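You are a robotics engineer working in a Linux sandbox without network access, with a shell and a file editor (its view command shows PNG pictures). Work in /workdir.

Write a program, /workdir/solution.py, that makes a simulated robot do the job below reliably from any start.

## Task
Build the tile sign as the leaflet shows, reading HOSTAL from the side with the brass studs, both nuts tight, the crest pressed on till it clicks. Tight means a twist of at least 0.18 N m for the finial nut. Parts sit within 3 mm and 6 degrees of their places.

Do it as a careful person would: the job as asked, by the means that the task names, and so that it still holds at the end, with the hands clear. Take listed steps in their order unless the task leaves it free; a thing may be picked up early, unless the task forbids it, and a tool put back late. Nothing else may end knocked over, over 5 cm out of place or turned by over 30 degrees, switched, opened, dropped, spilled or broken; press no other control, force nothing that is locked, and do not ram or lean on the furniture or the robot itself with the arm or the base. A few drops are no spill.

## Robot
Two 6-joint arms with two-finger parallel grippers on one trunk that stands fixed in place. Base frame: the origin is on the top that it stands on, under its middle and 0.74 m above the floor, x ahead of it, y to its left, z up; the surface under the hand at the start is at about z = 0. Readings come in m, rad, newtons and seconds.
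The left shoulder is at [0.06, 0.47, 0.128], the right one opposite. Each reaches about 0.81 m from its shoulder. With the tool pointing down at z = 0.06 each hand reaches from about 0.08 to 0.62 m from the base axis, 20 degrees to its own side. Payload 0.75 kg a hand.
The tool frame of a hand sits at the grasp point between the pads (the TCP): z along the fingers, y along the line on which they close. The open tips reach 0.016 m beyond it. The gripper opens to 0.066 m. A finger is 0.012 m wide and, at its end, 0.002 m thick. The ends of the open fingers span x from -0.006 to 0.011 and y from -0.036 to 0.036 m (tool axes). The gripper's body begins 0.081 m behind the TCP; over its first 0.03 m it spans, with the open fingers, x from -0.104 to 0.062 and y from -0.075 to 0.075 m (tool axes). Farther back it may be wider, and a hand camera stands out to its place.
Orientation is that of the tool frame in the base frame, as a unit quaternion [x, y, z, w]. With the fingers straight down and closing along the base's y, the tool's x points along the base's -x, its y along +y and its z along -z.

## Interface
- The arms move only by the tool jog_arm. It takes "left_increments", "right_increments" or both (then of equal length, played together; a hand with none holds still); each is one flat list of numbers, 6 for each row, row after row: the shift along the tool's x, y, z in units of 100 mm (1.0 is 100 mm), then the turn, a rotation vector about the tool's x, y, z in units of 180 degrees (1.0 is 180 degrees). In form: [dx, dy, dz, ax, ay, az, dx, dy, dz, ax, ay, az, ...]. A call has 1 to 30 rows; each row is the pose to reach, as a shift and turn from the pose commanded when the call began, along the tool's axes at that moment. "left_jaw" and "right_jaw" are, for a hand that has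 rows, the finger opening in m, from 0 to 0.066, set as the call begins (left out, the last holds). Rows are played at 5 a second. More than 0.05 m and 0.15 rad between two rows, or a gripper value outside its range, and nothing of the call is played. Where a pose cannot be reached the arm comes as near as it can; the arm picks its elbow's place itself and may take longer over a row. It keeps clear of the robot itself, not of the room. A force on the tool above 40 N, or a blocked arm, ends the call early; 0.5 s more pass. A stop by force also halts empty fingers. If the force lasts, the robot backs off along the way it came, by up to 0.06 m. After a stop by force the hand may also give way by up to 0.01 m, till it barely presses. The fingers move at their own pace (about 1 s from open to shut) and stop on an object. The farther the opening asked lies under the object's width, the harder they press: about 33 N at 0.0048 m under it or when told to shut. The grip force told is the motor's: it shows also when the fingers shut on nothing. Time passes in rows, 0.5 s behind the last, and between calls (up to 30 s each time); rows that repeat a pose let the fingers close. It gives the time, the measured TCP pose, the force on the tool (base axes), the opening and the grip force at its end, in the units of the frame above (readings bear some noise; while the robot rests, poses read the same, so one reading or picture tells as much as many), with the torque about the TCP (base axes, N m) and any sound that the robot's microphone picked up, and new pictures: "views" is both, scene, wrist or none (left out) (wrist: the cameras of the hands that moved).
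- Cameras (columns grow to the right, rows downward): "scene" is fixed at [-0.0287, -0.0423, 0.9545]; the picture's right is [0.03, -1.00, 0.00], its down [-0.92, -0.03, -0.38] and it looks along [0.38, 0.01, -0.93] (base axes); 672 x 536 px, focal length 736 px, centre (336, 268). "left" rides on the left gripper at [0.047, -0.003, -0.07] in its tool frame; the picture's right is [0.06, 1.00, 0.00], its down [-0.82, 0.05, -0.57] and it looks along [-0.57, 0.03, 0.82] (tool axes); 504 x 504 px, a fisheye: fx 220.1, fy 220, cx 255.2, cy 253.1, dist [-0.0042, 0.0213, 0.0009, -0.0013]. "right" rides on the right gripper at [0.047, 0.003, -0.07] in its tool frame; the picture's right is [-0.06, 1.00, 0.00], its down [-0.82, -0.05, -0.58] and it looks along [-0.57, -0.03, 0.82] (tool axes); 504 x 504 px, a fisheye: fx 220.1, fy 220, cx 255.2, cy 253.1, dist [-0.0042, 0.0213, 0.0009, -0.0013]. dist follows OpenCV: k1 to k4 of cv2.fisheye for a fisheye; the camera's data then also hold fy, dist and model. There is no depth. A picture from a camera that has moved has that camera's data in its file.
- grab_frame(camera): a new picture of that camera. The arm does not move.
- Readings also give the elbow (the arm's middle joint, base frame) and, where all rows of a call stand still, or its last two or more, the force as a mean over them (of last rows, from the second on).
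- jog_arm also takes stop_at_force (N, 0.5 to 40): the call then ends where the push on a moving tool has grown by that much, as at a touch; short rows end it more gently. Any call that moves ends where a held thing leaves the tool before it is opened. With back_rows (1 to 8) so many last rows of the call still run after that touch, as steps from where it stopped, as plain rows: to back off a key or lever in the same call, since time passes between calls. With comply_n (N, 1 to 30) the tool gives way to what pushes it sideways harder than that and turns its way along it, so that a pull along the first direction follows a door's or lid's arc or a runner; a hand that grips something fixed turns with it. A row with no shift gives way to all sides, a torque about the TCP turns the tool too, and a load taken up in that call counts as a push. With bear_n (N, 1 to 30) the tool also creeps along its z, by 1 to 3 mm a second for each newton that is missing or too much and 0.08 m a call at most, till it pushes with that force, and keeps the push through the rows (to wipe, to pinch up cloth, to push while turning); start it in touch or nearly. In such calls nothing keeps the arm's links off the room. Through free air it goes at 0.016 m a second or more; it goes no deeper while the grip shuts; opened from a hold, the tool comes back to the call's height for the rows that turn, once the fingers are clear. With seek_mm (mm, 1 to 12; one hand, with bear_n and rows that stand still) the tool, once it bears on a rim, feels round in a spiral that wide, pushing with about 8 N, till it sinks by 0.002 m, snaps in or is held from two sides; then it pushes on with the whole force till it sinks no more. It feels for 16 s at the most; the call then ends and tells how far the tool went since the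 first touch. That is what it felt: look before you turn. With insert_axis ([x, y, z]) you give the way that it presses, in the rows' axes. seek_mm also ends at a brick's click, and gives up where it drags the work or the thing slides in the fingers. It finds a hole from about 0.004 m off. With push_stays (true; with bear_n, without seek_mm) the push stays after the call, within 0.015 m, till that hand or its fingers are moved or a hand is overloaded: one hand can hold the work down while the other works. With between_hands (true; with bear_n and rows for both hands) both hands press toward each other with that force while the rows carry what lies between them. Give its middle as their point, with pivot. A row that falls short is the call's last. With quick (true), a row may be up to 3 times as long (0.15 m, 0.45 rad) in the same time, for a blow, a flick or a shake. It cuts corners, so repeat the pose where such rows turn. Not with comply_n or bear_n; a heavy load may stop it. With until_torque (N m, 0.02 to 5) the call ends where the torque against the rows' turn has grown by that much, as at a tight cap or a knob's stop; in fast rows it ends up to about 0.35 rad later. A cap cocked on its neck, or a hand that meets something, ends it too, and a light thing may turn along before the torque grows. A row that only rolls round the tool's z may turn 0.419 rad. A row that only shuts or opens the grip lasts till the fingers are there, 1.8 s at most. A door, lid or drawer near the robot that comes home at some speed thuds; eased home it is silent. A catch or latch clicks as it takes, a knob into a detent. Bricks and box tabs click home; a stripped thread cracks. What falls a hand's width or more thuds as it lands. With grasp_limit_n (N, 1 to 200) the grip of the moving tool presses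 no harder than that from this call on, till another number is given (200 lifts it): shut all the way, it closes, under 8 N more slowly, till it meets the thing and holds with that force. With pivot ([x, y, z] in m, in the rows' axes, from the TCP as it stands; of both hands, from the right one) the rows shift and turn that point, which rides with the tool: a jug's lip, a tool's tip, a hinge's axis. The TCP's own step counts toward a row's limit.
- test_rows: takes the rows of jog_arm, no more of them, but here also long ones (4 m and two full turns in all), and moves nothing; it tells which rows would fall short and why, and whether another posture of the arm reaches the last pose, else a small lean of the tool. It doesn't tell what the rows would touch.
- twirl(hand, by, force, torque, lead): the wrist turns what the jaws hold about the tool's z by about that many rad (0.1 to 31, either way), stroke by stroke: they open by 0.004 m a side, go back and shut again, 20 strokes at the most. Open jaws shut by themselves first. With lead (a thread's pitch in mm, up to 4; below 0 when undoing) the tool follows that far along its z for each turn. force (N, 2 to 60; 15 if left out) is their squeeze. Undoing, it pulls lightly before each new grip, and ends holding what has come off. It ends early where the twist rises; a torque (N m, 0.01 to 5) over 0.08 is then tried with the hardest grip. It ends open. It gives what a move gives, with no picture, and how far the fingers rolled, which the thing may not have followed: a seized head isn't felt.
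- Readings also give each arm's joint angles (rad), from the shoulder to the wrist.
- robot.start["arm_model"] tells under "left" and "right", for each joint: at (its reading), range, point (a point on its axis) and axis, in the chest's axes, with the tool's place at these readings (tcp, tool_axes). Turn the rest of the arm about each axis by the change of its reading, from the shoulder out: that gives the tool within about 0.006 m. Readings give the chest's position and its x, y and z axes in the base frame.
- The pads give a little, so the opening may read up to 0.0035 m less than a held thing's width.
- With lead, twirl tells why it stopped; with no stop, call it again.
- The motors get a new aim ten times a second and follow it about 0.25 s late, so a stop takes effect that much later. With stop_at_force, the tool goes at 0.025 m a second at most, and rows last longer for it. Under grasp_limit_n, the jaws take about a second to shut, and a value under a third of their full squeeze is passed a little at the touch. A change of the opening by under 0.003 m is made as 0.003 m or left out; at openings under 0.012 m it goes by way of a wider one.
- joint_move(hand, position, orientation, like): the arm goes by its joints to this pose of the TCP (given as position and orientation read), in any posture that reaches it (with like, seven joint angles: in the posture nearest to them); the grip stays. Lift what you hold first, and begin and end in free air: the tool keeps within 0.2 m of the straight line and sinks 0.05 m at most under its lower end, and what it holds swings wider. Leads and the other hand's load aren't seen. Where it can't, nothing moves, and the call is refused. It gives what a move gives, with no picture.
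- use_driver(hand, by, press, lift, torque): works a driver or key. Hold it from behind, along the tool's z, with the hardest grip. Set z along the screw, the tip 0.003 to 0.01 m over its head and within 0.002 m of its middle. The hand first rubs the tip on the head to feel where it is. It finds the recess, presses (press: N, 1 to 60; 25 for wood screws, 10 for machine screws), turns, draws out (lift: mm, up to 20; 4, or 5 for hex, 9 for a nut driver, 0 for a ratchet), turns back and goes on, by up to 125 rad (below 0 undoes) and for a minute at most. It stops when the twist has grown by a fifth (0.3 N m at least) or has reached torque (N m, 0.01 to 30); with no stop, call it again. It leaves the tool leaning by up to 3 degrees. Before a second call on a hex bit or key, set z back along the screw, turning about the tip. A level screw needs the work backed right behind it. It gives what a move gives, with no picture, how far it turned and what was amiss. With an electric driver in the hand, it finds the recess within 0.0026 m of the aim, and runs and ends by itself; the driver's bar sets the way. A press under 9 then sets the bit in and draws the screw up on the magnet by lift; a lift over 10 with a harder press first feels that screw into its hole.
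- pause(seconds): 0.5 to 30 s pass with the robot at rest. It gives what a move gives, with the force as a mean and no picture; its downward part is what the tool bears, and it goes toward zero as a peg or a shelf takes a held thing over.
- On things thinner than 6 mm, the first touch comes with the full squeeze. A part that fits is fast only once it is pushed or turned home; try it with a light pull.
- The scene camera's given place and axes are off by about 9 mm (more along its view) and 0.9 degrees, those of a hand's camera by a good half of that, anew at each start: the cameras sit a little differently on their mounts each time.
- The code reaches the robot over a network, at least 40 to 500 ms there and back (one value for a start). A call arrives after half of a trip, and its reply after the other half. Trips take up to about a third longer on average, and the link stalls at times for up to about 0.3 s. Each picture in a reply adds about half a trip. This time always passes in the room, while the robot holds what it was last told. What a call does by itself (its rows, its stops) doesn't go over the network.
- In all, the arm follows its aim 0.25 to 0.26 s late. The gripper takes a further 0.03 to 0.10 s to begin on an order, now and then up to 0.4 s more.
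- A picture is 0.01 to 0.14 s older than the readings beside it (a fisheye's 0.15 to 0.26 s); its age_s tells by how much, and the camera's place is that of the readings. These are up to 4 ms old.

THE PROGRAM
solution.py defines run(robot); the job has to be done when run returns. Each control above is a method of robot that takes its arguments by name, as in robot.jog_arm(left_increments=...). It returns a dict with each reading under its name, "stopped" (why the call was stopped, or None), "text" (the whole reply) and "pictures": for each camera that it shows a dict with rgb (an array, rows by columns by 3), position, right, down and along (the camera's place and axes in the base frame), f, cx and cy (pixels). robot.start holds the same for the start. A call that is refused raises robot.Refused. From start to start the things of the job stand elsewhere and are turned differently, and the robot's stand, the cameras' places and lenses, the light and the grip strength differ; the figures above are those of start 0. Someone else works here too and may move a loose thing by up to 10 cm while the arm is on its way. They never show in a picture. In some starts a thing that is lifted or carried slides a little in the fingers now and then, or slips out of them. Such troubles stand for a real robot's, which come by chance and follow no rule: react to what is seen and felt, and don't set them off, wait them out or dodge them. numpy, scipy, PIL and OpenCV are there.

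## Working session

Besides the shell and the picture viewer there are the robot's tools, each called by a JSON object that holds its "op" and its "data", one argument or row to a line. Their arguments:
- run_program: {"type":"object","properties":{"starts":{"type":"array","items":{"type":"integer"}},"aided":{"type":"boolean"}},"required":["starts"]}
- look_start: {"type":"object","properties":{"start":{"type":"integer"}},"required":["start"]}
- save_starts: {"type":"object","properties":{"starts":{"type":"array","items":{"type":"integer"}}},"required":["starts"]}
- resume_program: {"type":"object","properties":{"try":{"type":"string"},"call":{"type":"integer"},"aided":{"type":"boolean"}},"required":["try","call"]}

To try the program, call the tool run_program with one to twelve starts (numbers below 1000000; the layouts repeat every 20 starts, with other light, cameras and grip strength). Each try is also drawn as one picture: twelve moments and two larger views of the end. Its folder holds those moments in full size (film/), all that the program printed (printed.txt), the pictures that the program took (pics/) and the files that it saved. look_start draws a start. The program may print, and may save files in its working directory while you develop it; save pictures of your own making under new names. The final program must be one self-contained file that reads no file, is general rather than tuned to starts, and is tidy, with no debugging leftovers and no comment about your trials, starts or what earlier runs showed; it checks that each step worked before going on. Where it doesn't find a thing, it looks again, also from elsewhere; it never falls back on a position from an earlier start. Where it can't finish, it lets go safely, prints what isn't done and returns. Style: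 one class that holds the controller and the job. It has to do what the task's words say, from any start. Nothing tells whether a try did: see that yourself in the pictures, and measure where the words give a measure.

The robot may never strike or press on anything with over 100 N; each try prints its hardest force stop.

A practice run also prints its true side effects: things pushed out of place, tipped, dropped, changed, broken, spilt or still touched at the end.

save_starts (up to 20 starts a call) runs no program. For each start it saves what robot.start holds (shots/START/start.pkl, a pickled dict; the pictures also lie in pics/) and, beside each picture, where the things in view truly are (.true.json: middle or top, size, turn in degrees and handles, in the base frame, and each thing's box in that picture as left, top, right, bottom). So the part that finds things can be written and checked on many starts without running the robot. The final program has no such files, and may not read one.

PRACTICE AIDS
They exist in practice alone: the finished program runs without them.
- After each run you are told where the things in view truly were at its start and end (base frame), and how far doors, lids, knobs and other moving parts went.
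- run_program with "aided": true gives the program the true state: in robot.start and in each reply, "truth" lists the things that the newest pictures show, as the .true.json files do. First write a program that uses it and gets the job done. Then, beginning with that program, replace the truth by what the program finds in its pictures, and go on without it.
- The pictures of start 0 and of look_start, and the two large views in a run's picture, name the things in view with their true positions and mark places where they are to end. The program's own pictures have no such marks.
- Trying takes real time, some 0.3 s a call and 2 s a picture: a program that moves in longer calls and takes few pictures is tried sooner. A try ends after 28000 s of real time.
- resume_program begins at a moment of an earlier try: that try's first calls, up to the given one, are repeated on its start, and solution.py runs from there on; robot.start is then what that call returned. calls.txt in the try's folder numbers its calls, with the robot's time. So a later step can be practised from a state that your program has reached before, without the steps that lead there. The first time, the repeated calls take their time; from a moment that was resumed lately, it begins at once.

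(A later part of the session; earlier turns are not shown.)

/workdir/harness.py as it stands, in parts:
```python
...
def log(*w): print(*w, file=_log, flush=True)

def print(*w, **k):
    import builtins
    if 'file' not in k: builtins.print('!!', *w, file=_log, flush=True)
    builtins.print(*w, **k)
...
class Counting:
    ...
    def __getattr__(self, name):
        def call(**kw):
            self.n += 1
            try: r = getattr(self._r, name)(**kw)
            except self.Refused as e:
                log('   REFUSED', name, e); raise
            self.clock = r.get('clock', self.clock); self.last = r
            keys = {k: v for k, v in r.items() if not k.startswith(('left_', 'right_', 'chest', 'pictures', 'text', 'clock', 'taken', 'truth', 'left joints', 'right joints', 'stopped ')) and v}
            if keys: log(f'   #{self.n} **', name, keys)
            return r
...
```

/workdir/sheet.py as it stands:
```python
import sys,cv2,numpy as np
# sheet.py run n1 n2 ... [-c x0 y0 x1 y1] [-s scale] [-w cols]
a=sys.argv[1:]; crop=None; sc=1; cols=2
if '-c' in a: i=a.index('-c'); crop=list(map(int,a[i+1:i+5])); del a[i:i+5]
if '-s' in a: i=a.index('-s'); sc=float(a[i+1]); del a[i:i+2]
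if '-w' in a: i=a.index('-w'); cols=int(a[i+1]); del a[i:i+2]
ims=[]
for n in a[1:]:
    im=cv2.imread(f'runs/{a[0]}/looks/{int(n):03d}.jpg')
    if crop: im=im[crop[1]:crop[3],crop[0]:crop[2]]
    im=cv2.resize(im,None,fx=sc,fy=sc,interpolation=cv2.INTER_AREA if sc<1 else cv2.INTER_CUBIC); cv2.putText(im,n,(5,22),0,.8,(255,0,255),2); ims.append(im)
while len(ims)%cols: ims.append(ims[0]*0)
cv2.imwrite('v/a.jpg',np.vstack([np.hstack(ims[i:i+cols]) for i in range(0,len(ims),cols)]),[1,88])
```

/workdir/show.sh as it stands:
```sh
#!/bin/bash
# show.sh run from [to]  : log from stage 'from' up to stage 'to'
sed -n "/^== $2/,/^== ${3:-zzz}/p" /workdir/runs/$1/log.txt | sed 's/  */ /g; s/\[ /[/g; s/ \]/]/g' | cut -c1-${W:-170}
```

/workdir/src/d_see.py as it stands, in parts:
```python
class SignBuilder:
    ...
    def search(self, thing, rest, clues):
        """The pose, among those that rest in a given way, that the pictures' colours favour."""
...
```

View /workdir/runs/025_start38/film.png

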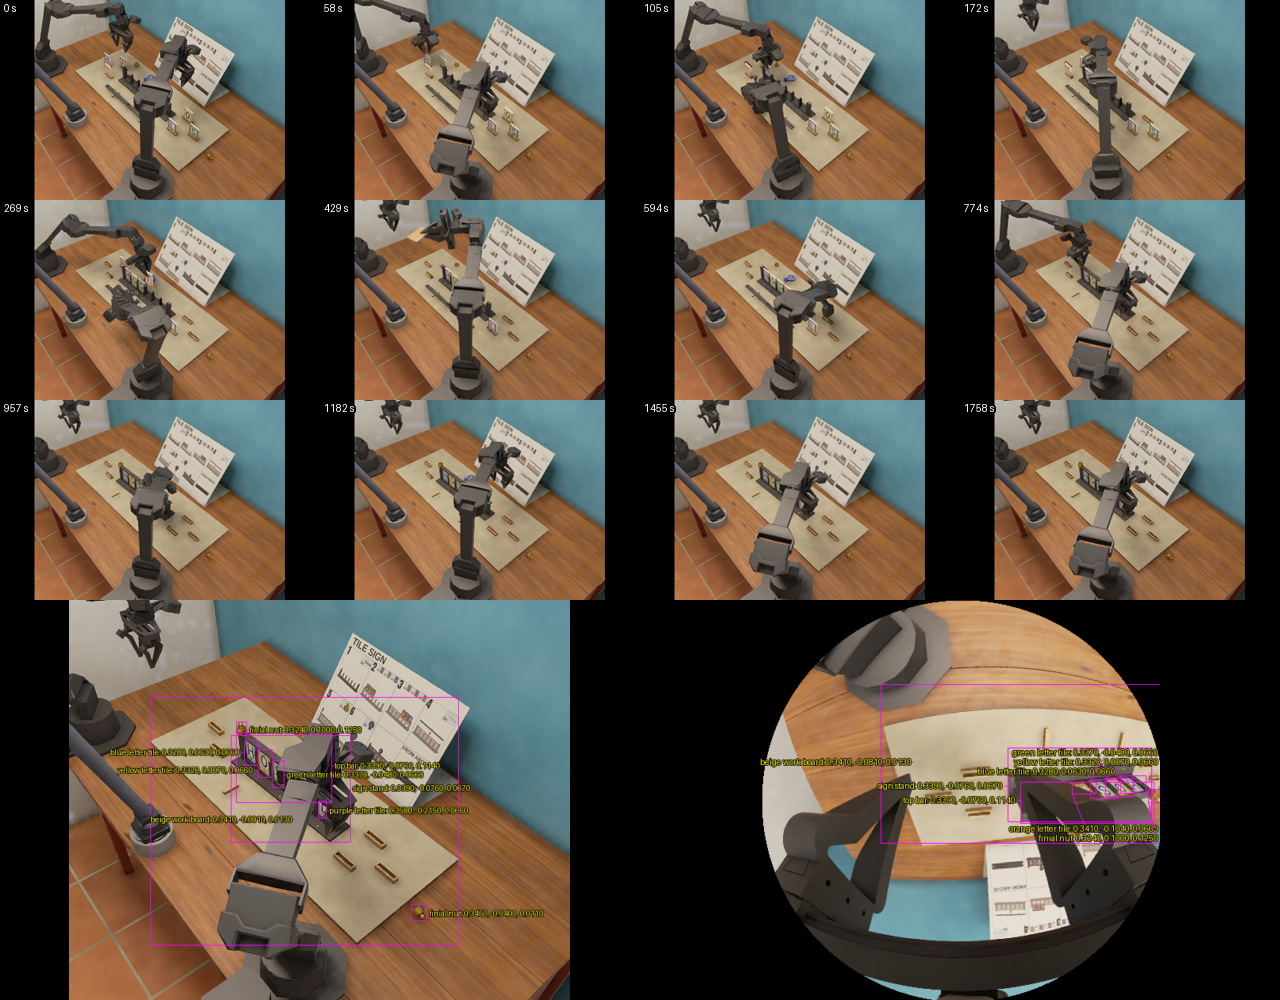

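```bash
cd /workdir; sed -i "s/'stopped '))/'stopped ', 'stops so'))/" harness.py; sed -i "/\*\* [a-z_]* {'stops so far': 1}/d" runs/025_start38/log.txt; W=190 ./show.sh 025_start38 'A ' 'L ' | head -120
```

```text
== A at call 183 clock 294.3 real 212
 plan A l:start:75 l:air:58 r:air:48 r:goal:30
 #185 travel r to[216.4 -360.8 253.2] q[34. -32. 115. 1. 99. 35.] droop[4.1 -3.7 11.7 -1.8 0.6 -2.6]
 #186 jaws l 26.0 -> 24.8 0.0N
 #187 travel l to[389.6 250.5 81.] q[-6. 21. 128. -88. 73. 150.] droop[8. 14.6 9.7 7.7 -1.2 4.]
 #188 look55 l stand:89/232 A:30/69
!! A: the A is not where it was seen
 #190 jaws l 42.8 -> 43.0 0.1N
 #191 reach l by[-2.2 52.9 14.8] err[1.6 -1.9 1.7][0. -0.2 -0.] F[3.1 -1.2 -1.1]
 #193 jaws l 66.0 -> 66.0 0.0N
 #194 jaws r 66.0 -> 65.8 0.1N
 #196 travel l to[215.6 359.6 252.8] q[-35. -31. 115. 0. 96. -32.] droop[2.8 -2.1 11. -1.5 4.2 3.5]
 #197 look56 l stand:84/133
 #198 look57 r stand:79/170
 #199 travel l to[219.5 107.8 210.9] q[-67. 7. 84. 0. 90. -63.] droop[0.6 13.2 21.3 -3.8 -8.5 4.4]
 #200 look58 l stand:89/227
 #201 travel l to[299.3 107.6 204.3] q[-72. 5. 96. 36. 70. -78.] droop[-4.7 15.2 6. -1.3 2.2 -4.6]
 #202 look59 l stand:91/540
 #203 travel l to[420.6 253.8 207.4] q[-35. 6. 86. 6. 79. -32.] droop[4. 17.2 10.9 -2.3 5.2 3.5]
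 #204 look60 l stand:80/157
 #205 travel l to[237.7 298.6 196.2] q[-74. -33. 137. 42. 69. -83.] droop[-6.5 -5.7 5.9 -5.3 5.7 -4.9]
 #206 look61 l stand:90/323 first:26/43
 #207 travel l to[222.5 361.3 244.6] q[-35. -31. 115. 0. 96. -32.] droop[-1.7 8.1 15. 2.3 -0.6 -3.6]
 #208 travel r to[222.3 -107.6 211.2] q[65. 6. 84. 1. 93. 67.] droop[1. 18.3 12. -1.3 -5.8 -1.6]
 #209 look62 r stand:97/330
 #210 travel r to[299.8 -110.9 202.3] q[70. 5. 96. -34. 72. 81.] droop[-2.6 14.7 5.7 9.5 1.5 -7.3]
 #211 look63 r stand:92/801 secon:17/18
 #212 travel r to[418.3 -252.1 206.1] q[33. 6. 86. -5. 82. 36.] droop[-0.1 11.3 23.3 0. -5.6 0.]
 #213 look64 r stand:87/270 secon:14/35
 #214 travel r to[240.3 -297.8 196.7] q[72. -34. 137. -40. 72. 86.] droop[-3. 2.7 5.9 7.6 -3.2 -2.6]
 #215 look65 r stand:95/558
 #216 travel r to[219.7 -360.3 246.9] q[33. -32. 115. 1. 99. 35.] droop[3.4 12.4 10.1 0.7 1.2 0.9]
 find A [0.4 0.2 0.] [0. 0. 1.] 270 301 0.43
 plan A l:start:75 l:air:26 r:air:97 r:goal:45
 #217 jaws l 26.0 -> 26.0 0.0N
 #219 travel l to[389.2 249.3 72.4] q[-6. 21. 128. -89. 73. 151.] droop[0.1 17.7 8.2 5.7 -3.9 1.4]
 #220 look66 l stand:85/215 A:28/53
 #221 reach l by[-2.3 -28.5 -3.1] err[-0.6 0.6 -0.3][-0. 0.2 -0.] F[-0.8 0.3 1.5]
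 #222 look67 l stand:88/216 A:42/76
 #223 reach l by[1.6 -22. -5.3] err[1.1 -0.1 0.7][0.1 -0.2 0.2] F[-1.8 1.7 1.4]
 #224 reach l by[-0.8 -5.7 -2.3] err[-0.2 -0.2 0.3][0. 0.1 -0.2] F[-0.7 0.4 1.8]
 #225 jaws l 0.0 -> 6.9 32.8N
 #226 reach l by[0. 0. 40.] err[-0.5 -0.8 -0.7][-0.3 0. 0.1] F[0.3 0.6 -1.7]
 plan A l:start:75 l:air:55 r:air:51 r:goal:30
 #228 travel l to[314.3 -20.7 293.6] q[-58. 7. 84. -20. 37. 30.] droop[-2.9 17.2 13.8 3.1 2.6 -3.]
 refit 0.49/35
 refit 0.49/35
 refit 0.58/36
 #229 look68 l stand:83/194 A:58/36 A@[-34.5 49.1 225.9][-6.6 0.3 13.1]
 #230 jaws r 26.0 -> 25.8 0.0N
 #232 travel r to[326.1 -58.1 353.] q[48. 35. 12. 24. 121. -42.] droop[0.6 9.8 30.2 -4.6 -3.9 -10.5]
 #233 look69 r stand:89/234 A@[-34.4 48.7 226.2][-6.7 0.2 13.]
!! A: a pose is out of the right arm's reach
 #236 jaws l 0.0 -> 6.9 33.4N
 #237 jaws r 66.0 -> 65.8 0.0N
 plan A l:start:54 l:air:73 r:air:109 r:air:52 l:air:100 l:air:50 r:air:71 r:goal:45
 #239 travel r to[221.9 -357.3 254.9] q[34. -31. 115. 1. 99. 36.] droop[-1.1 11.4 12.7 2.9 -4.2 7.7]
 #240 travel l to[200.7 5.9 320.2] q[-87. -7. 108. 77. 36. -35.] droop[-2.3 13.7 4.2 -15.5 0.6 5.9]
 #241 look70 l stand:92/213 A:82/22 L:50/22 A@[-109. 94.6 266.][12.9 -43.4 18.3]
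 #242 jaws r 26.0 -> 25.8 0.1N
 #244 travel r to[270.8 -29.4 256.1] q[44. 44. 78. 116. 121. 14.] droop[5.6 20.4 10.7 -3.4 1.7 -5.2]
 #245 look71 r A@[-109.5 95.9 265.7][12.9 -43.4 18.3]
 #246 reach r by[-16.9 10.1 19.1] err[3.2 -0.1 -1.5][-0.6 -0.1 -0.2] F[3.2 3.1 -2.]
 #247 reach r by[-3.2 0.1 1.5] err[0.1 -0.4 0.5][0.2 0.1 0.2] F[2.8 2.8 -1.4]
 #248 look72 r A@[-109.6 95.8 265.8][12.8 -43.4 18.1]
 #249 reach r by[-16.3 9.2 11.9] err[-0.8 0.8 0.4][0.1 -0.2 -0.1] F[3. 2.8 -1.2]
 #250 reach r by[-3.5 1.7 2.9] err[0.1 -0.5 0.1][-0. 0. -0.3] F[1.8 3.2 -1.6]
 #251 jaws r 0.0 -> 7.1 32.9N
 #252 jaws l 24.9 -> 24.8 0.1N
 #253 reach l by[-33.5 40.6 16.] err[2. 1.7 2.5][-0.2 -0.4 -0.] F[0.6 -3. 1.3]
 #254 travel l to[220.6 364.8 251.6] q[-35. -31. 115. 0. 96. -32.] droop[8.2 -2.5 9.2 -4. -2.6 5.9]
 plan A r:start:124 r:air:38 l:air:98 l:air:56 r:air:90 r:goal:45
 #257 travel r to[256.9 -6.8 260.7] q[73. 7. 83. -19. 60. 28.] droop[2.9 20.3 6.6 1.3 13.9 2.2]
 #258 look73 r stand:93/374 A:85/26 A@[-85.3 90.4 263.8][-65.7 -165.6 19.2]
 #259 jaws l 26.0 -> 24.8 0.0N
 #260 travel l to[304.2 52.7 223.4] q[-36. 31. 91. -97. 101. -53.] droop[-1.8 14.4 14.6 11.6 -7.2 -0.5]
 #261 look74 l stand:79/47 A:80/51 A@[-82.9 94.3 262.7][-64.3 -163.3 25.3]
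 #262 reach l by[-11.6 -15.5 8.4] err[21. 13.5 2.6][0. 0. 2.1] F[4.7 11.4 7.]
 #263 reach l by[-21. -13.5 -2.6] err[22.3 13.2 2.8][-0.1 0.2 3.] F[8.7 19. 11.9]
 #264 ** jog_arm {'stopped': 'stopped in row 5 (left hand): the arm was blocked (hand on something outside); the commanded pose is now the measured one', 'stops so far': 1}
!! A: the left arm was stopped: stopped in row 5 (left hand): the arm was blocked (hand on something outside); the commanded pose is now the measured one
 #266 jaws l 42.8 -> 43.0 0.0N
 #267 reach l by[32.2 42. -15.1] err[-35.2 -28.8 -3.4][-0.9 -0.7 -4.7] F[-0.7 -0.1 0.9]
 #269 jaws r 0.0 -> 6.9 33.7N
 #270 jaws l 66.0 -> 66.0 0.1N
 plan A r:start:37 r:air:81 l:air:104 l:air:43 r:air:82 r:goal:45
 #271 travel l to[205.4 344.1 252.7] q[-35. -31. 115. 0. 97. -31.] droop[9. -6.3 7.1 -4. 3.6 4.2]
 #273 travel r to[346.9 -18.8 270.4] q[71. 7. 105. -100. 47. 8.] droop[3.8 21.8 7.1 10.4 0.2 -0.1]
 #274 look75 r stand:13/62 O:4/24 S:11/63 A:97/39 A@[-10.3 81.8 253.7][4.8 84.5 -33.6]
 #275 jaws l 26.0 -> 26.0 0.1N
 #277 travel l to[420.8 35.1 235.1] q[-30. 50. 54. -102. 102. 26.] droop[-3.4 11.5 27.6 9.5 0.4 9.]
 #278 look76 l stand:49/146 bar:42/115 A:100/33 A@[-8.1 82.5 251.9][6.1 83.9 -35.3]
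 #279 reach l by[-18.6 -15.9 28.6] err[2.7 0. -2.2][0.1 0.4 0.2] F[0.9 0.1 -1.6]
 #280 look77 l stand:67/169 A:92/50 A@[-7.8 81.8 252.8][6.2 83.9 -35.2]
 #281 reach l by[-16.3 -17.9 6.7] err[1.4 -0.4 -0.8][0.1 -0.1 -0.3] F[5.2 -3.3 -0.1]
 #282 reach l by[-4.9 -4.2 1.9] err[-1.1 0.1 0.2][0.3 -0. 0.1] F[4.7 -3.6 -0.4]
 #283 jaws l 0.0 -> 6.9 33.1N
 #284 jaws r 24.9 -> 24.8 0.0N
 #285 reach r by[-47.8 -25.8 8.6] err[1.1 -2.4 4.][0.3 -0.5 -0.2] F[0.3 2.7 0.]
 #287 travel r to[218.8 -364.3 254.7] q[34. -31. 115. 1. 99. 36.] droop[-1.5 -1.3 6.3 1. 3.8 -7.9]
 plan A l:start:104 l:air:40 r:air:84 r:goal:45
 #289 travel l to[259. 33.4 323.7] q[-78. 5. 76. 31. 74. -19.] droop[-0.3 14.2 10.8 -5.5 2.8 0.4]
 refit 0.54/26
 refit 0.50/24
 refit 0.52/25
 #290 look78 l stand:36/400 H:30/93 O:41/74 A:48/27 L:50/20 first:51/45 A@[-82.1 152.7 260.8][47.2 -3.5 38.7]
 #291 jaws r 26.0 -> 24.8 0.0N
 #292 travel r to[321.2 -23.7 292.9] q[36. 25. 78. 90. 92. 61.] droop[-1. 22.2 13.3 -8.1 -2.4 -5.]
 #293 look79 r board:20/55 stand:91/118 A:89/18 A@[-81.9 151.5 261.5][42.7 -5.7 38.]
 #294 reach r by[-24.8 15.7 22.3] err[0.5 -0.3 1.1][0.2 0.3 -0.1] F[1. -0.4 -1.5]
 #295 look80 r board:26/62 stand:89/110 A@[-84.2 153.2 263.2][44.8 -4.4 37.8]
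 #296 reach r by[-13.3 17.9 -1.7] err[-1.7 -0.2 0.7][-0.4 -0.3 0.2] F[-0.3 -0.8 0.7]
 #297 reach r by[-1.9 5.1 -1.] err[0.7 -0.3 0.3][0.3 0. -0.1] F[-1.6 -2.7 -0.1]
 #298 jaws r 0.0 -> 6.9 33.1N
 #299 jaws l 24.9 -> 24.8 0.1N
 #300 reach l by[-29.9 15.7 43.4] err[-0.3 1.2 -1.1][0.3 -0.1 0.1] F[0.4 -0.2 -2.1]
 #301 travel l to[221.2 359.9 252.2] q[-36. -31. 116. 2. 95. -33.] droop[-2.6 11. 5.7 -0.1 -0. -5.5]
 plan A r:start:86 r:goal:45
 #302 travel r to[355.4 -179.4 192.5] q[25. -1. 110. 50. 65. 92.] droop[1.3 7.4 13.3 -4.8 -2. -0.9]
 #303 look81 r stand:13/235 H:0/27 O:12/25 S:6/34 T:6/18 A:85/20 A@[-5.4 -82. 113.6][0. 0.5 1.4]
```

```bash
cd /workdir; python sheet.py 025_start38 55 68 69 73 74 75 -s 0.55 -w 3
```

```text
(no output)
```

View /workdir/v/a.jpg

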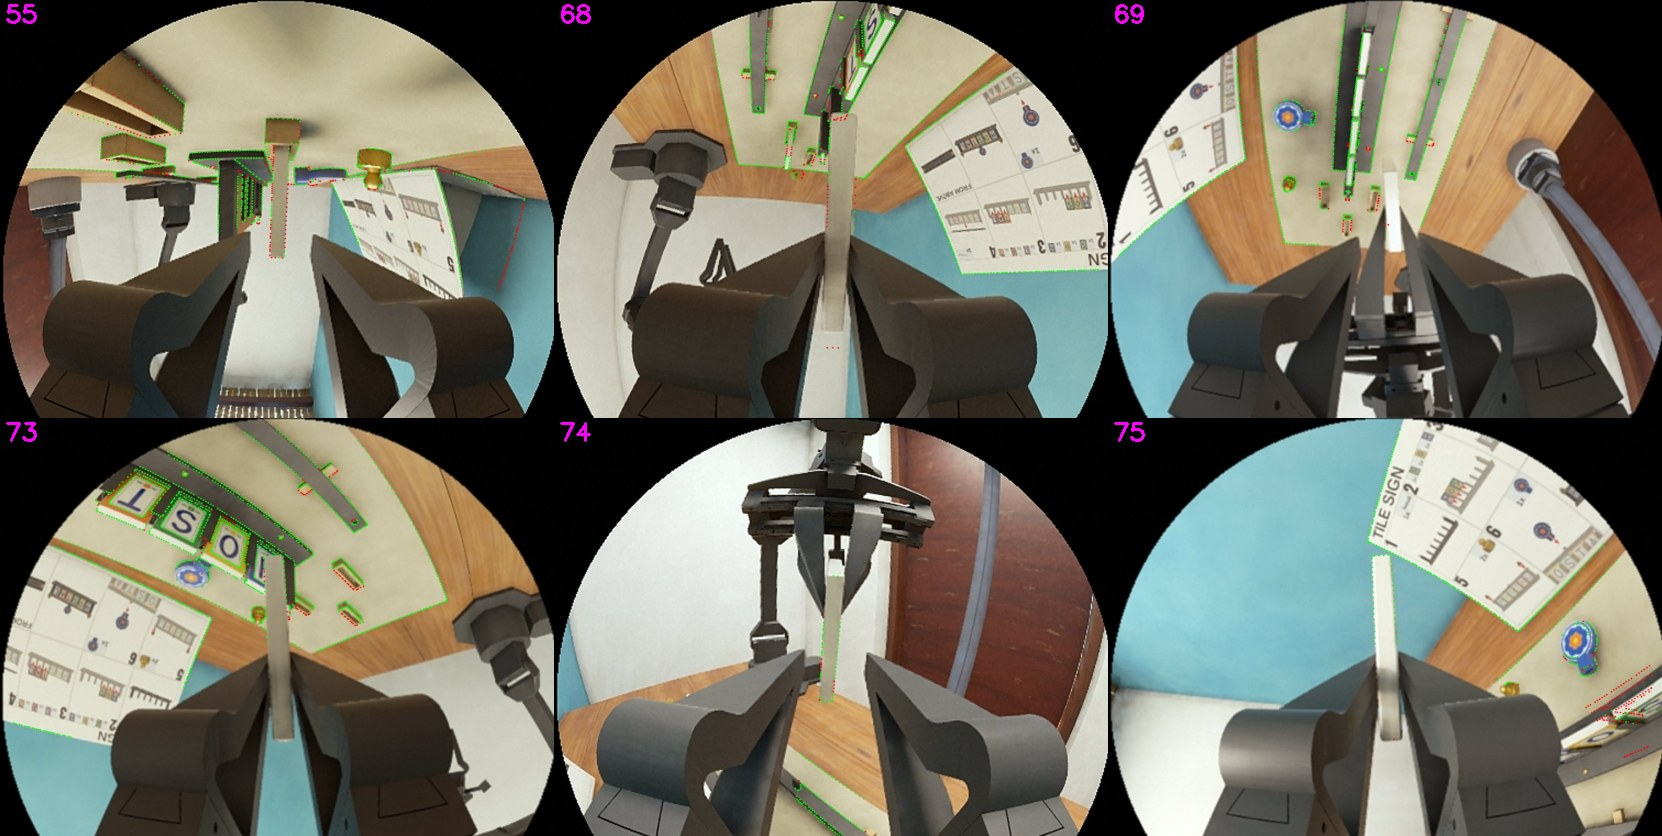

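```bash
cd /workdir; W=170 ./show.sh 025_start38 'first nut' | grep -n -E "==|!!|plan|find" | head -40;  W=170 ./show.sh 025_start38 'first nut' | awk '/missed/{exit} {print}' | tail -16
```

```text
1:== first nut at call 418 clock 693.2 real 473
2: plan first nut l:start:2 l:goal:0
16: plan first nut l:start:2 l:goal:0
116:!! first nut: the fingers missed the first nut
142: find first nut [0.3 0. 0.] [-0.9 0. -0.4] 0 10 0.12
163: find first nut [0.3 0. 0.] [-0. -0. 1.] 0 0 0.12
164: find first nut [0.3 0. 0.] [-0.9 0. -0.4] 0 4 0.21
185: find first nut [0.8 -0.3 0.] [-0. -0. 1.] 0 13 0.12
186: find first nut [0.8 -0.3 0.] [-0. 0. 1.] 0 14 0.05
207:!! first nut: the first nut was not found
290: find first nut [0.6 -0.1 0.] [-0. -0. 1.] 0 0 0.1
291:!! first nut: the first nut was not found
314: find first nut [0.4 0.1 0.] [-0.9 -0. -0.5] 32 149 0.03
375: find first nut [0.4 -0.2 0.] [-0.1 -0.1 1.] 11 42 0.23
376: find first nut [0.4 -0.2 0.] [0. 0. 1.] 12 41 0.26
377: find first nut [0.5 -0.1 0.] [-0.9 -0. -0.4] 29 90 0.05
378: find first nut [0.5 -0.1 0.] [-0.9 0. -0.4] 14 80 0.06
379: find first nut [0.5 -0.1 0.] [-0.9 -0. -0.4] 11 60 0.11
380: find first nut [0.5 -0.1 0.] [-0.9 0. -0.4] 29 86 0.03
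381: find first nut [0.5 -0. 0.] [0. -0.1 1.] 7 70 0.09
382: find first nut [0.5 -0. 0.] [-0.9 -0. -0.5] 6 40 0.09
383: find first nut [0.5 -0. 0.] [-0.9 0. -0.5] 5 57 0.1
384: find first nut [0.5 -0.1 0.] [-0.9 -0. -0.4] 4 57 0.09
385: find first nut [0.5 -0.1 0.] [-0.9 0. -0.4] 6 79 0.14
386: find first nut [0.5 -0.1 0.] [-0.9 0. -0.4] 9 85 0.01
387: find first nut [0.5 -0.1 0.] [-0.1 -0. 1.] 9 71 0.04
388: find first nut [0.5 -0.1 0.] [0.1 0. 1.] 6 60 0.05
389: find first nut [0.5 -0.1 0.] [-0.9 0. -0.4] 19 103 0.07
390: find first nut [0.5 -0.1 0.] [-0.9 -0. -0.4] 10 87 0.1
391: find first nut [0.5 -0.1 0.] [-0.9 0. -0.4] 12 62 0.13
392:!! first nut: the first nut was not found
475:!! first nut: the first nut was not found
498: find first nut [0.4 0.1 0.] [-0.8 0. -0.5] 35 135 0.01
499: find first nut [0.3 -0. 0.] [-0.9 -0. -0.4] 0 9 0.1
500: find first nut [0.3 0. 0.] [-0.9 0. -0.4] 0 3 0.08
501: find first nut [0.3 0. 0.] [-0. -0. 1.] 0 5 0.09
502: find first nut [0.3 0. 0.] [-0.9 0. -0.4] 0 4 0.25
523: find first nut [0.7 -0.3 0.] [-0. 0. 1.] 0 13 0.13
544: find first nut [0.4 -0.2 0.] [0. 0. 1.] 0 10 0.03
545: find first nut [0.4 -0.2 0.] [-0.9 0. -0.4] 0 2 0.16
 #505 roll l -2.41 -> -2.448 T0.24
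 #506 roll l -2.37 -> -2.398 T0.22
 #507 roll l -2.33 -> -2.362 T0.26
 #508 roll l -2.29 -> -2.312 T-0.05
 #509 roll l -2.25 -> -2.276 T-0.02
 #510 roll l -2.21 -> -2.234 T0.03
 #511 roll l -2.17 -> -2.198 T0.05
 #512 roll l -2.13 -> -2.159 T0.08
 #513 roll l -2.09 -> -2.116 T0.02
 #514 ** jog_arm {'stopped': 'stopped in row 4 (left hand): the held thing left the tool; the commanded pose is now the measured one', 'stops so far': 1}
 #514 roll l 2.75 -> -1.011 T-0.06
 #515 jaws l 38.0 -> 38.0 0.1N
 #516 roll l -2.75 -> -2.731 T-0.46
 #517 look133 l stand:100/123 first:65/54 first nut@[-0.2 177. 98.5][0.1 0.2 0.]
 #518 reach l by[15.1 21.4 -1.] err[-14.9 -20.5 0.7][-2.4 -0.4 -2.5] F[3. -17.8 -3.1]
 #519 jaws l 0.0 -> 0.0 25.7N
```

```bash
cd /workdir; W=170 ./show.sh 025_start27 'bar' 'first nut' | grep -v travel | head -75
```

```text
== bar at call 382 clock 777.2 real 457
 plan bar r:start:1 r:goal:0
 #384 jaws r 38.0 -> 38.0 0.1N
 #386 look120 r stand:97/218 bar:82/188
 #387 reach r by[0.7 -0.9 -28.3] err[0.6 0.9 0.3][0. -0. 0.2] F[0.9 -0.4 1.1]
 #388 look121 r stand:99/150 bar:80/181
 #389 reach r by[0.1 -0.8 -22.3] err[0.2 -0.5 0.6][-0.3 -0.1 -0.4] F[0. 0.5 1.1]
 #390 reach r by[-0.1 0.4 -6.6] err[-1.3 0.5 0.5][0.1 0.4 0.3] F[-0.7 0.1 0.9]
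 #391 reach r by[1.3 -0.5 -0.5] err[0.6 -0.4 -1.2][-0.2 -0.2 0.1] F[-0.1 1.4 0.6]
 #392 jaws r 0.0 -> 19.6 32.9N
 #393 reach r by[0. 0. 40.] err[-1.4 -2.7 -8.][-1. 0.5 0.1] F[-0.3 0.5 -5.6]
 plan bar r:start:1 r:goal:0
 refit 0.69/107
 refit 0.69/108
 refit 0.69/108
 #395 look122 r stand:99/108 bar:69/105 bar@[3.8 -1. 126.6][0.2 -0.8 179.3]
 #396 reach r by[-3.8 1.1 -0.6] err[-2.6 -0.8 -5.6][-0.7 0.4 0.2] F[0.7 0.7 -2.9]
 #397 reach r by[2.6 0.8 5.6] err[0.8 -0.2 -1.8][-0.1 0.1 -0.1] F[0.2 -0.6 -3.4]
 #399 look123 l stand:66/449 bar:98/168 H:37/60 O:55/47 bar@[0.4 -1.7 124.1][-0.3 0.6 179.9]
 #400 reach r by[-0.3 1.7 -2.1] err[0.8 0.2 -0.2][0.1 -0.2 -0.1] F[1.2 2.6 -1.5]
 #401 reach r by[-0.8 -0.2 -3.8] err[0.3 -1. 0.6][0.2 -0.1 -0.1] F[4.5 6.9 -2.5]
 #402 creep r to[1.2 -0.4 3.4 0.5 -0.3 1.4] [0.3 -0.1 -0.1] F[3.7 6.6 -2.3]
 #403 look124 l stand:67/439 bar:99/166 H:38/61 O:45/42 bar@[0.5 -0.7 117.3][-0. -0.4 180.]
 refit 0.69/100
 refit 0.69/103
 refit 0.70/103
 #404 look125 r stand:98/116 bar:63/100 bar@[1.1 0.2 117.9][-0.9 -0.6 179.9]
 #405 creep r to[1. -1.1 4. -0.7 -1.1 3.] [0.2 -0.3 -0.3] F[-0.4 -1.8 -5.3]
 #406 creep r to[2.8 1. 7.7 0.6 1. 3.1] [0.7 -0.7 -0.4] F[0.9 2.3 -2.7]
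 #407 creep r to[2. 0.4 -0.3 -0.3 0.4 -3.8] [0.6 -0.5 -0.4] F[4. 5.2 -2.6]
 #408 creep r to[1.9 -0. 1. -0.6 -0. -2.5] [0.6 -0.5 -0.4] F[5.1 6.3 0.]
 #409 look126 l stand:68/424 bar:88/136 H:42/31 bar@[0.8 -0.6 99.1][-0.8 -3.7 179.7]
 refit 0.66/101
 refit 0.68/99
 refit 0.68/101
 #410 look127 r stand:94/108 bar:60/101 bar@[1.1 0.5 99.5][-1.5 -4.2 179.5]
 #411 creep r to[1.6 -0.9 12. -0.9 -0.5 -2.9] [2.4 -0.9 -0.4] F[-0.5 -1. -5.5]
 #412 look128 l stand:67/427 bar:75/160 H:18/28 O:5/22 S:58/26 bar@[0.2 -1.1 102.6][-1.9 -3.9 179.7]
 refit 0.63/103
 refit 0.67/97
 refit 0.67/97
 #413 look129 r stand:98/109 bar:62/99 bar@[0.1 -0.9 102.6][-1.9 -4.1 179.6]
 #414 reach r by[-0. 1.7 19.2] err[-4.5 0.3 -5.6][-0.6 0.3 0.8] F[-3.7 -5.8 -4.7]
 #415 reach r by[4.5 -0.3 5.6] err[0.9 0.2 -0.1][-0. 0.1 -0.2] F[-3.7 -5.9 -5.2]
 #416 reach r by[-0.9 -0.2 -3.9] err[1.1 1.6 -0.7][0.3 0.1 -0.2] F[4.1 6.6 -1.8]
 #417 creep r to[0.8 1.3 -0.2 -0. 1.3 -1.7] [0.2 0.2 -0.1] F[5.3 6.8 -2.2]
 #418 look130 l stand:69/436 bar:97/173 O:57/30 bar@[-0.2 0.7 113.2][-1.3 0.1 -179.9]
 refit 0.72/100
 refit 0.64/106
 refit 0.64/106
 #419 look131 r stand:98/106 bar:67/98 bar@[0.2 1.8 113.8][0.2 -0.6 179.9]
 #420 creep r to[0.5 0.9 2. -0.1 0.9 0.8] [0.2 0.1 -0.1] F[3.4 5.4 -2.5]
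 #421 creep r to[-0.1 0.6 0.1 -0.9 0.6 -0.1] [0. 0.1 -0.1] F[4.9 6. -2.3]
 #422 creep r to[-0.1 -0.3 1.2 -1.1 -0.3 0.5] [0.1 -0.1 -0.2] F[4.2 5.6 -1.6]
 #423 creep r to[-0.5 -0.4 1.5 -1.3 -0.4 0.8] [0.1 -0.1 -0.1] F[4.6 7.3 -1.6]
 #424 look132 l stand:71/407 bar:94/142 bar@[-1.2 -0.8 100.3][-0.1 3.1 179.9]
 #425 look133 r stand:92/112 bar:73/83 bar@[-0.7 -0.2 100.9][-0.8 2.9 179.9]
 #426 creep r to[-1.9 -1.2 0.5 -2. -1. 11.4] [-1.8 -0.6 -0.] F[-2.3 -3.1 -5.6]
 #427 look134 l stand:71/408 bar:91/134 O:38/16 S:57/21 bar@[-2. -1.2 103.8][-0.6 6.6 179.7]
 #428 look135 r stand:96/113 bar:72/80 bar@[-2.3 -0.7 103.5][-0.8 6. 179.4]
 #429 reach r by[2.8 -0.4 18.7] err[-2.6 1.2 -2.2][0.2 -0. -0.] F[5.9 11.2 -4.5]
 #430 reach r by[2.6 -1.2 -1.8] err[-1.8 1.1 1.6][0.4 -0.1 0.1] F[-0.4 2.9 -4.8]
 #431 creep r to[-1.9 0.8 2.8 0.3 0.8 0.7] [0.3 -0. 0.3] F[1. 5.6 -5.]
 #432 look136 l stand:69/454 bar:12/160 H:24/51 O:16/31 bar@[1.6 -0.9 115.5][0.1 0.2 -179.9]
 refit 0.76/82
 #433 look137 r stand:100/103 bar:76/82 bar@[0.7 1.1 116.5][-0.3 -9.7 -179.6]
 #434 creep r to[-0.6 3.2 3.6 0.3 4.9 37.8] [-5.5 0.1 0.1] F[-1.9 3. -7.1]
 #435 creep r to[-0.5 1.2 -2.4 -1.9 3. 32.8] [-5.7 0.1 -0.2] F[5.9 14.1 -2.8]
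 #436 creep r to[-0.4 0.7 0.8 -2.1 2.5 35.5] [-5.6 0. -0.3] F[5.2 13.4 -1.8]
 #437 creep r to[-0.3 0.1 1.7 -2.8 1.8 36.4] [-5.6 0. -0.4] F[4.9 12.4 -2.9]
 #438 look138 l stand:69/414 bar:83/157 H:0/17 O:18/22 bar@[-2. -0.2 118.8][-0. 10.7 179.4]
 #439 look139 r stand:91/87 bar:80/93 bar@[-2. 0.2 118.9][-0.3 10.4 179.3]
 #440 reach r by[1.9 -1.6 3.3] err[-0.9 0.3 -0.9][-0.4 0.4 -0.] F[5.1 12.8 -3.8]
 #441 reach r by[0.9 -0.4 -3.1] err[-0.2 0.3 2.][0. -0.1 0.1] F[4.8 11.8 -3.3]
 #442 creep r to[-0.5 -0.6 2. -0.1 -0.6 -0.2] [0.4 -0.2 0.1] F[4.5 10.8 -2.7]
```

```bash
cd /workdir; python sheet.py 025_start27 124 125 126 127 -s 0.8 -w 2
```

```text
(no output)
```

View /workdir/v/a.jpg

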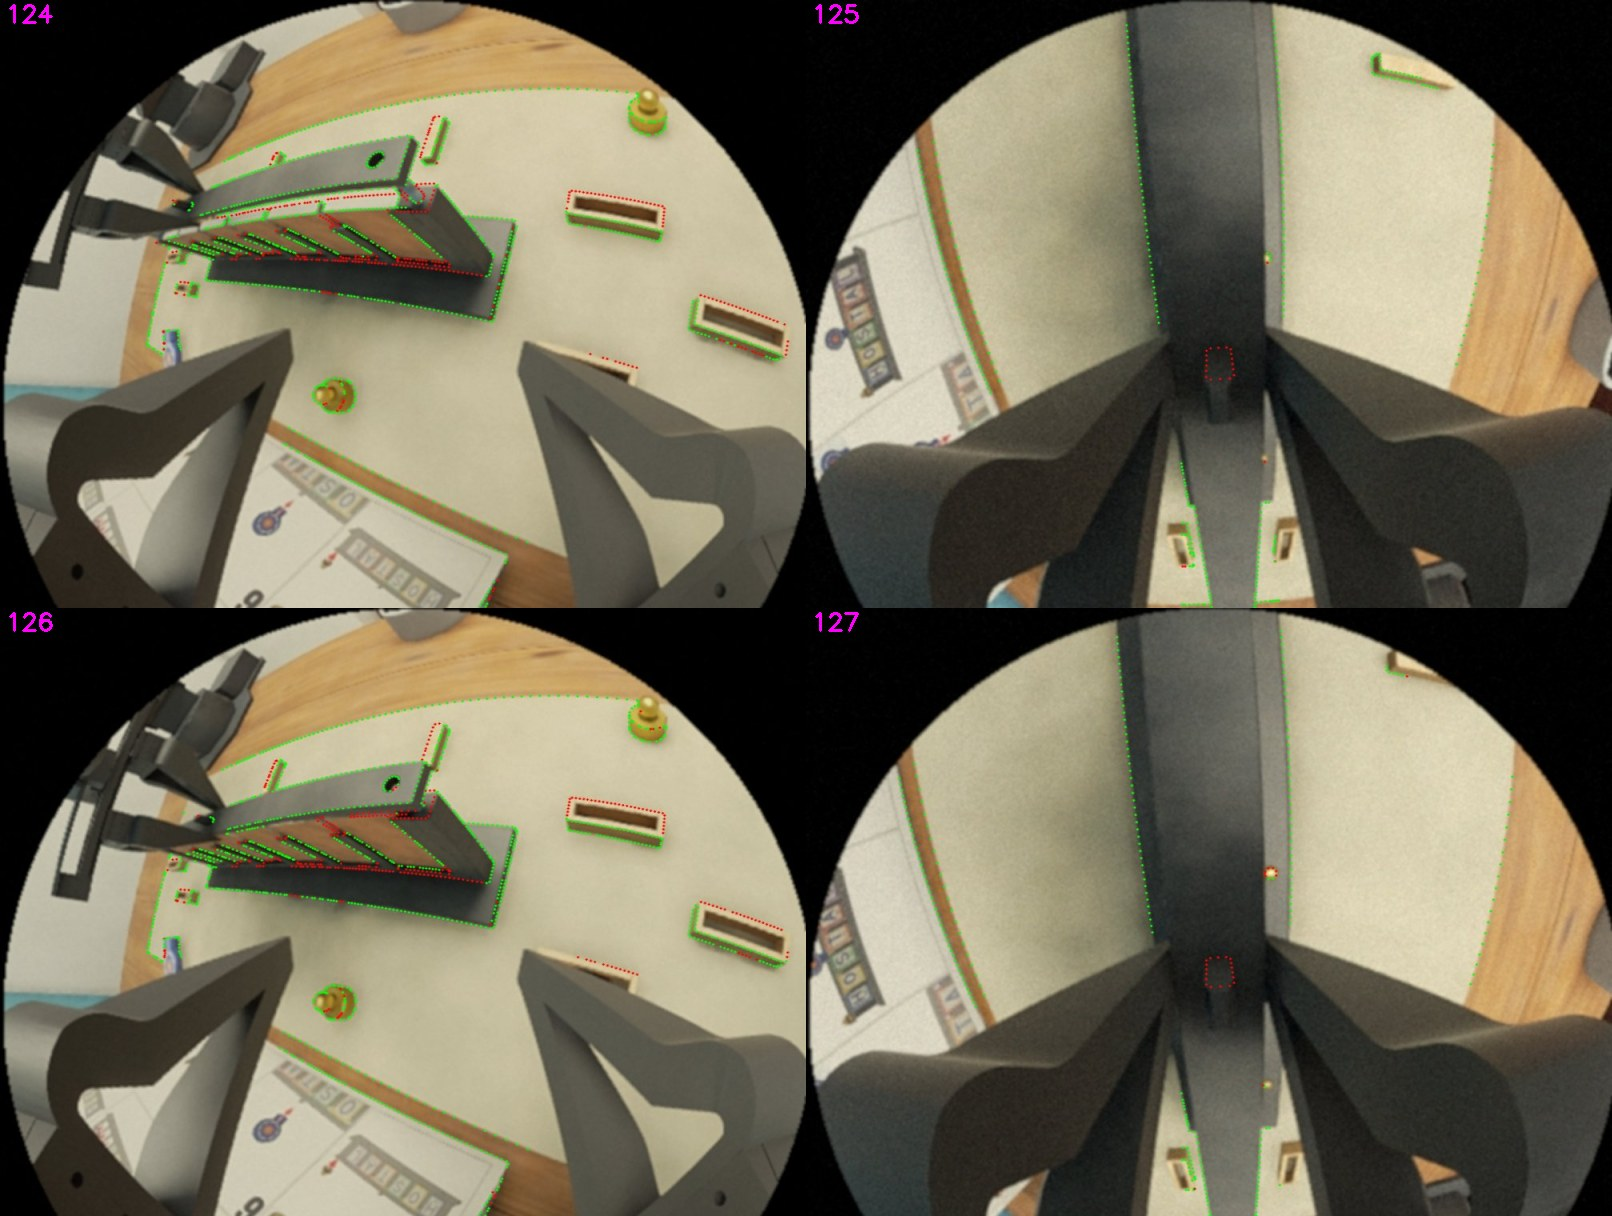

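```bash
cd /workdir; cat > stat.py <<'E'
import re,sys,numpy as np
np.set_printoptions(suppress=True,precision=2)
num=lambda s:np.array(s.split(),float)
for r in sys.argv[1:]:
    out=[]
    for a in 'lr':
        E=[];F=[];C=[]
        for l in open(f'/workdir/runs/{r}/log.txt'):
            m=re.search(rf'reach {a} by\[(.*?)\] err\[(.*?)\]\[(.*?)\] F\[(.*?)\]',l)
            if m and np.linalg.norm(num(m[1]))<10: E.append(np.r_[num(m[2]),num(m[3])]);F.append(num(m[4]))
            m=re.search(rf'creep {a} to\[(.*?)\]',l)
            if m: C.append(np.abs(num(m[1]).reshape(-1,3)[:,:2]).max())
        if E: out.append(f'{a} err{np.sqrt(np.mean(np.square(E),0))} F{np.median(np.linalg.norm(F,axis=1)):.1f} creep med {np.median(C) if C else 0:.2f} 90% {np.percentile(C,90) if C else 0:.2f}')
    print(r,*out,sep='\n   ')
E
mv stat.py stats.py; python stats.py 025_start24 025_start27 025_start31 025_start33 025_start35 025_start38;  W=170 ./show.sh 025_start38 'first nut' | awk '/missed/{exit} {print}' | grep -v travel | sed -n '22,103p' | cut -c1-135
```

```text
025_start24
   l err[0.81 0.9  1.66 0.22 0.27 0.13] F2.9 creep med 0.60 90% 1.12
   r err[0.94 1.16 1.72 0.26 0.27 0.36] F2.7 creep med 0.60 90% 1.34
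025_start27
   l err[0.7  0.82 2.59 0.27 0.24 0.19] F2.3 creep med 0.80 90% 1.52
   r err[1.71 1.61 1.93 0.25 0.27 0.23] F3.3 creep med 1.40 90% 3.50
025_start31
   l err[0.72 0.64 1.53 0.22 0.24 0.24] F1.5 creep med 0.70 90% 1.10
   r err[0.73 0.92 1.84 0.31 0.26 0.36] F2.7 creep med 0.90 90% 2.04
025_start33
   l err[1.18 0.97 2.19 0.32 0.33 0.29] F3.0 creep med 0.75 90% 1.57
   r err[1.36 0.85 1.43 0.2  0.18 0.19] F3.3 creep med 0.70 90% 1.26
025_start35
   l err[1.03 0.9  1.33 0.21 0.18 0.27] F3.5 creep med 0.60 90% 1.20
   r err[0.95 0.84 1.17 0.28 0.26 0.26] F2.7 creep med 0.75 90% 1.54
025_start38
   l err[1.27 0.8  1.95 0.22 0.26 0.26] F2.5 creep med 0.70 90% 1.40
   r err[1.1  0.86 1.58 0.17 0.23 0.21] F2.5 creep med 0.70 90% 1.03
 #438 reach l by[-0.7 -0.1 -3.9] err[-0.9 -1. -0.4][0.3 -0.1 -0.1] F[0.5 -0.7 1.1]
 #439 creep l to[0.1 0.5 -0.8] [0.2 -0. 0.2] F[0.6 -0.6 0.2]
 refit 0.55/67
 refit 0.52/65
 refit 0.43/44
 #440 look121 l stand:87/100 bar:36/25 first:54/68 first nut@[-0.1 177.6 113.1][-0.2 0.1 60.3]
 #441 look122 r stand:51/356 first:68/22 first nut@[-0.2 177.8 113.7][-0.2 0.2 60.5]
 #442 creep l to[0.6 1. 0.4] [-0.3 0.1 0.6] F[0.5 -1.2 0.7]
 #443 creep l to[-0.6 -0.2 0.1] [-0.3 -0.2 0.2] F[1.3 -0.8 -0.2]
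 #444 creep l to[-0.5 -0.1 0.8] [-0.3 -0.3 0.2] F[2. -0.1 0.7]
 #445 creep l to[0.1 0.2 0.9] [-0.2 -0.4 0.2] F[1.1 -0.3 6.]
 refit 0.67/66
 refit 0.67/66
 refit 0.68/66
 #446 look123 l stand:84/101 bar:43/21 first:66/68 first nut@[-0. 177.4 104.][0.3 -0.4 60.2]
 #447 look124 r stand:51/341 first:75/36 first nut@[0.5 176.8 103.1][0.3 -0.4 60.3]
 #449 roll l 2.75 -> 2.740 T0.07
 #450 jaws l 38.0 -> 38.2 0.1N
 #451 roll l -2.75 -> -2.738 T-0.02
 #452 look125 l stand:100/103 first:61/92 first nut@[-0.1 177. 103.4][-0. 0. -0.]
 #453 reach l by[0.9 2.3 2.] err[-0.1 -0.8 1.4][-0.2 0.3 -0.4] F[1.1 -3.7 0.4]
 #454 jaws l 0.0 -> 25.3 15.6N
 #455 roll l 2.75 -> 2.738 T0.06
 #456 jaws l 38.0 -> 38.0 0.0N
 #457 roll l -2.75 -> -2.744 T-0.04
 #458 look126 l stand:100/104 first:64/90 first nut@[-0.2 177. 102.6][-0. 0.1 0.]
 #459 reach l by[0.3 -1.1 -3.3] err[-1.9 1.6 -1.1][0.2 0.7 0.1] F[-1.6 2.5 0.9]
 #460 jaws l 0.0 -> 25.1 16.2N
 #461 roll l 2.75 -> 2.737 T0.06
 #462 jaws l 38.0 -> 38.4 0.2N
 #463 roll l -2.75 -> -2.744 T-0.01
 #464 look127 l stand:100/102 first:72/96 first nut@[-0.2 177. 101.8][-0. 0.2 -0.]
 #465 reach l by[2.6 0.5 2.4] err[-0.1 1.4 -0.1][0.1 0.4 0.1] F[1.5 -2.1 -0.6]
 #466 jaws l 0.0 -> 25.3 16.1N
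 #467 roll l 2.75 -> 2.740 T0.03
 #468 jaws l 38.0 -> 38.4 0.0N
 #469 roll l -2.75 -> -2.739 T-0.04
 #470 look128 l stand:100/104 first:63/92 first nut@[-0.2 177. 100.9][0. 0.2 -0.]
 #471 reach l by[-1.6 -2.1 -3.1] err[-0.6 0.8 0.7][0. 0.3 0.] F[0.4 0.6 -0.5]
 #472 jaws l 0.0 -> 25.5 15.8N
 #473 roll l 2.75 -> 2.734 T0.05
 #474 jaws l 38.0 -> 38.4 0.2N
 #475 roll l -2.75 -> -2.733 T-0.08
 #476 look129 l stand:99/102 first:64/96 first nut@[-0.2 177. 100.][0. 0.2 -0.]
 #477 reach l by[1.9 0.3 0.9] err[-1.3 0.9 -0.7][0.3 0.4 -0.] F[0.3 -1.6 -1.1]
 #478 jaws l 0.0 -> 24.8 15.7N
 #479 roll l 2.75 -> 2.736 T0.05
 #480 jaws l 38.0 -> 38.0 0.0N
 #481 roll l -2.75 -> -2.736 T-0.02
 #482 look130 l stand:100/104 first:73/93 first nut@[-0.2 177. 99.3][0.1 0.2 0.]
 #483 reach l by[-1. -1.6 -2.4] err[-1.3 0.2 -0.3][0.2 0.2 -0.2] F[-1.7 0.9 -0.7]
 #484 jaws l 0.0 -> 25.3 15.7N
 #485 roll l 2.75 -> 2.740 T0.08
 #486 jaws l 38.0 -> 38.2 0.0N
 #487 roll l -2.75 -> -2.736 T-0.07
 #488 look131 l stand:100/101 first:69/98 first nut@[-0.2 177. 98.2][0.1 0.2 0.]
 #489 reach l by[1.3 0.3 0.8] err[-1. 0.6 -0.4][0.3 0.3 -0.2] F[1.7 -2. -0.5]
 #490 jaws l 0.0 -> 25.5 16.1N
 #491 ** jog_arm {'stopped': 'stopped in row 9 (left hand): the torque grew by the amount asked; the commanded pose is now the measured
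 #491 roll l 2.75 -> 0.131 T-0.19
 #492 jaws l 38.0 -> 38.0 0.0N
 #493 roll l -2.75 -> -2.761 T-0.03
 #494 look132 l stand:100/101 first:68/93 first nut@[-0.2 177. 97.9][0.1 0.2 0.]
 #495 reach l by[0.3 -0.4 0.] err[1.4 -1.3 0.1][-0.4 -0.6 0.9] F[-1.7 2.5 -1.1]
 #496 jaws l 0.0 -> 24.8 33.0N
 #497 roll l -2.73 -> -2.758 T0.2
 #498 roll l -2.69 -> -2.723 T0.18
 #499 roll l -2.65 -> -2.680 T0.25
 #500 roll l -2.61 -> -2.645 T0.25
 #501 roll l -2.57 -> -2.600 T0.22
 #502 roll l -2.53 -> -2.561 T0.22
 #503 roll l -2.49 -> -2.515 T0.05
 #504 roll l -2.45 -> -2.478 T0.22
 #505 roll l -2.41 -> -2.448 T0.24
 #506 roll l -2.37 -> -2.398 T0.22
 #507 roll l -2.33 -> -2.362 T0.26
 #508 roll l -2.29 -> -2.312 T-0.05
 #509 roll l -2.25 -> -2.276 T-0.02
 #510 roll l -2.21 -> -2.234 T0.03
 #511 roll l -2.17 -> -2.198 T0.05
 #512 roll l -2.13 -> -2.159 T0.08
 #513 roll l -2.09 -> -2.116 T0.02
```

```bash
cd /workdir; cat > tight.py <<'E'
import re,sys
for r in sys.argv[1:]:
    L=open(f'/workdir/runs/{r}/log.txt').read().split('\n'); out=''
    for i,l in enumerate(L):
        m=re.search(r'jaws (.) 0.0 -> (2\d\.\d) (\d\d\.\d)N',l)
        if m and float(m[3])>22 and 'roll' in L[i+1]:
            T=[]
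            for k in L[i+1:]:
                q=re.search(r'roll . (\S+) -> (\S+) T(\S+)',k)
                if not q: break
                T.append(f'{float(q[3])*100:.0f}/{(float(q[1])-float(q[2]))*1000:.0f}')
            e=re.search(r'err(\[.*?\]\[.*?\])',L[i-1]); 
            print(r,m[1],m[2],m[3],re.sub(' +',' ',e[1]) if e else '',' '.join(T))
E
python tight.py 022_start0 022_start6 025_start{24,31,33,35,38}; python sheet.py 025_start38 125 132 133 -s 1 -w 3 -c 250 250 760 700
```

```text
022_start0 l 24.9 33.0 [ 1.9 -1.7 -0.9][-0.2 -0.3 0.6] 28/28 27/29 29/37 31/32 32/32 32/28 -12/-3
022_start0 r 24.2 32.9 [-0.1 -0. -2.1][-0.2 0.1 0.8] 20/24 27/25 32/27 33/25 -13/-5
022_start6 r 24.9 32.4 [ 1.3 -0.3 0.6][ 0. -0.3 0.4] 16/24 19/26 24/25 27/28 29/26 32/28 39/28 -26/3
022_start6 l 25.2 32.5 [ 0. -0.5 -0.1][-0.1 0.1 0.8] 21/39 22/38 28/40 26/40 31/43 37/37 39/45 -27/-5
025_start24 l 25.0 25.7 [0.1 0.3 0.3][-0.1 0.3 0.4] 18/14 23/18 25/18 25/21 28/20 35/21 39/19 41/22
025_start24 r 25.1 26.2 [-0.9 0. -2.9][-0.3 0.6 1.7] 18/31 17/37 14/35 9/30 8/32 16/34 17/33 31/34 39/41 39/38
025_start31 l 24.7 32.9 [0.5 0.3 0.3][-0.1 -0.2 0.6] 32/39 31/42 39/41 41/42
025_start31 r 25.0 33.1 [0.4 1.3 0.3][ 0.1 -0.1 2. ] 18/53 22/51 17/51 19/51 26/57 29/60 34/61 34/61 38/64 42/64
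025_start33 l 25.2 30.5 [ 1.2 -0.7 0.4][-0.2 -0.2 0.7] 19/22 19/25 24/23 16/22 22/22 21/26 24/16 20/22 14/14 19/24 23/20 19/19 30/25 32/23 34/25 36/33 38/27
025_start33 r 24.9 30.9 [ 2.5 -0.4 -2.3][ 0.2 -0. 0.4] 32/22 38/21 10/16 11/12 8/18 14/8 15/17 21/17 17/18 27/17 1/7 22/22 44/26 46/34
025_start35 l 25.0 31.9 [ 0.5 -0.2 -1. ][-0. -0.2 0.7] 11/19 8/24 4/20 21/20 24/24 35/30 40/35 47/27
025_start35 r 24.2 32.1 [ 4.4 -0.2 -1.7][ 0. -0.7 0.7] 36/23 33/26 29/20 14/19 8/17 22/18 16/16 14/13 5/18 13/17 20/19 22/15 34/24 -5/7
025_start38 l 24.8 33.0 [ 1.4 -1.3 0.1][-0.4 -0.6 0.9] 20/28 18/33 25/30 25/35 22/30 22/31 5/25 22/28 24/38 22/28 26/32 -5/22 -2/26 3/24 5/28 8/29 2/26
```

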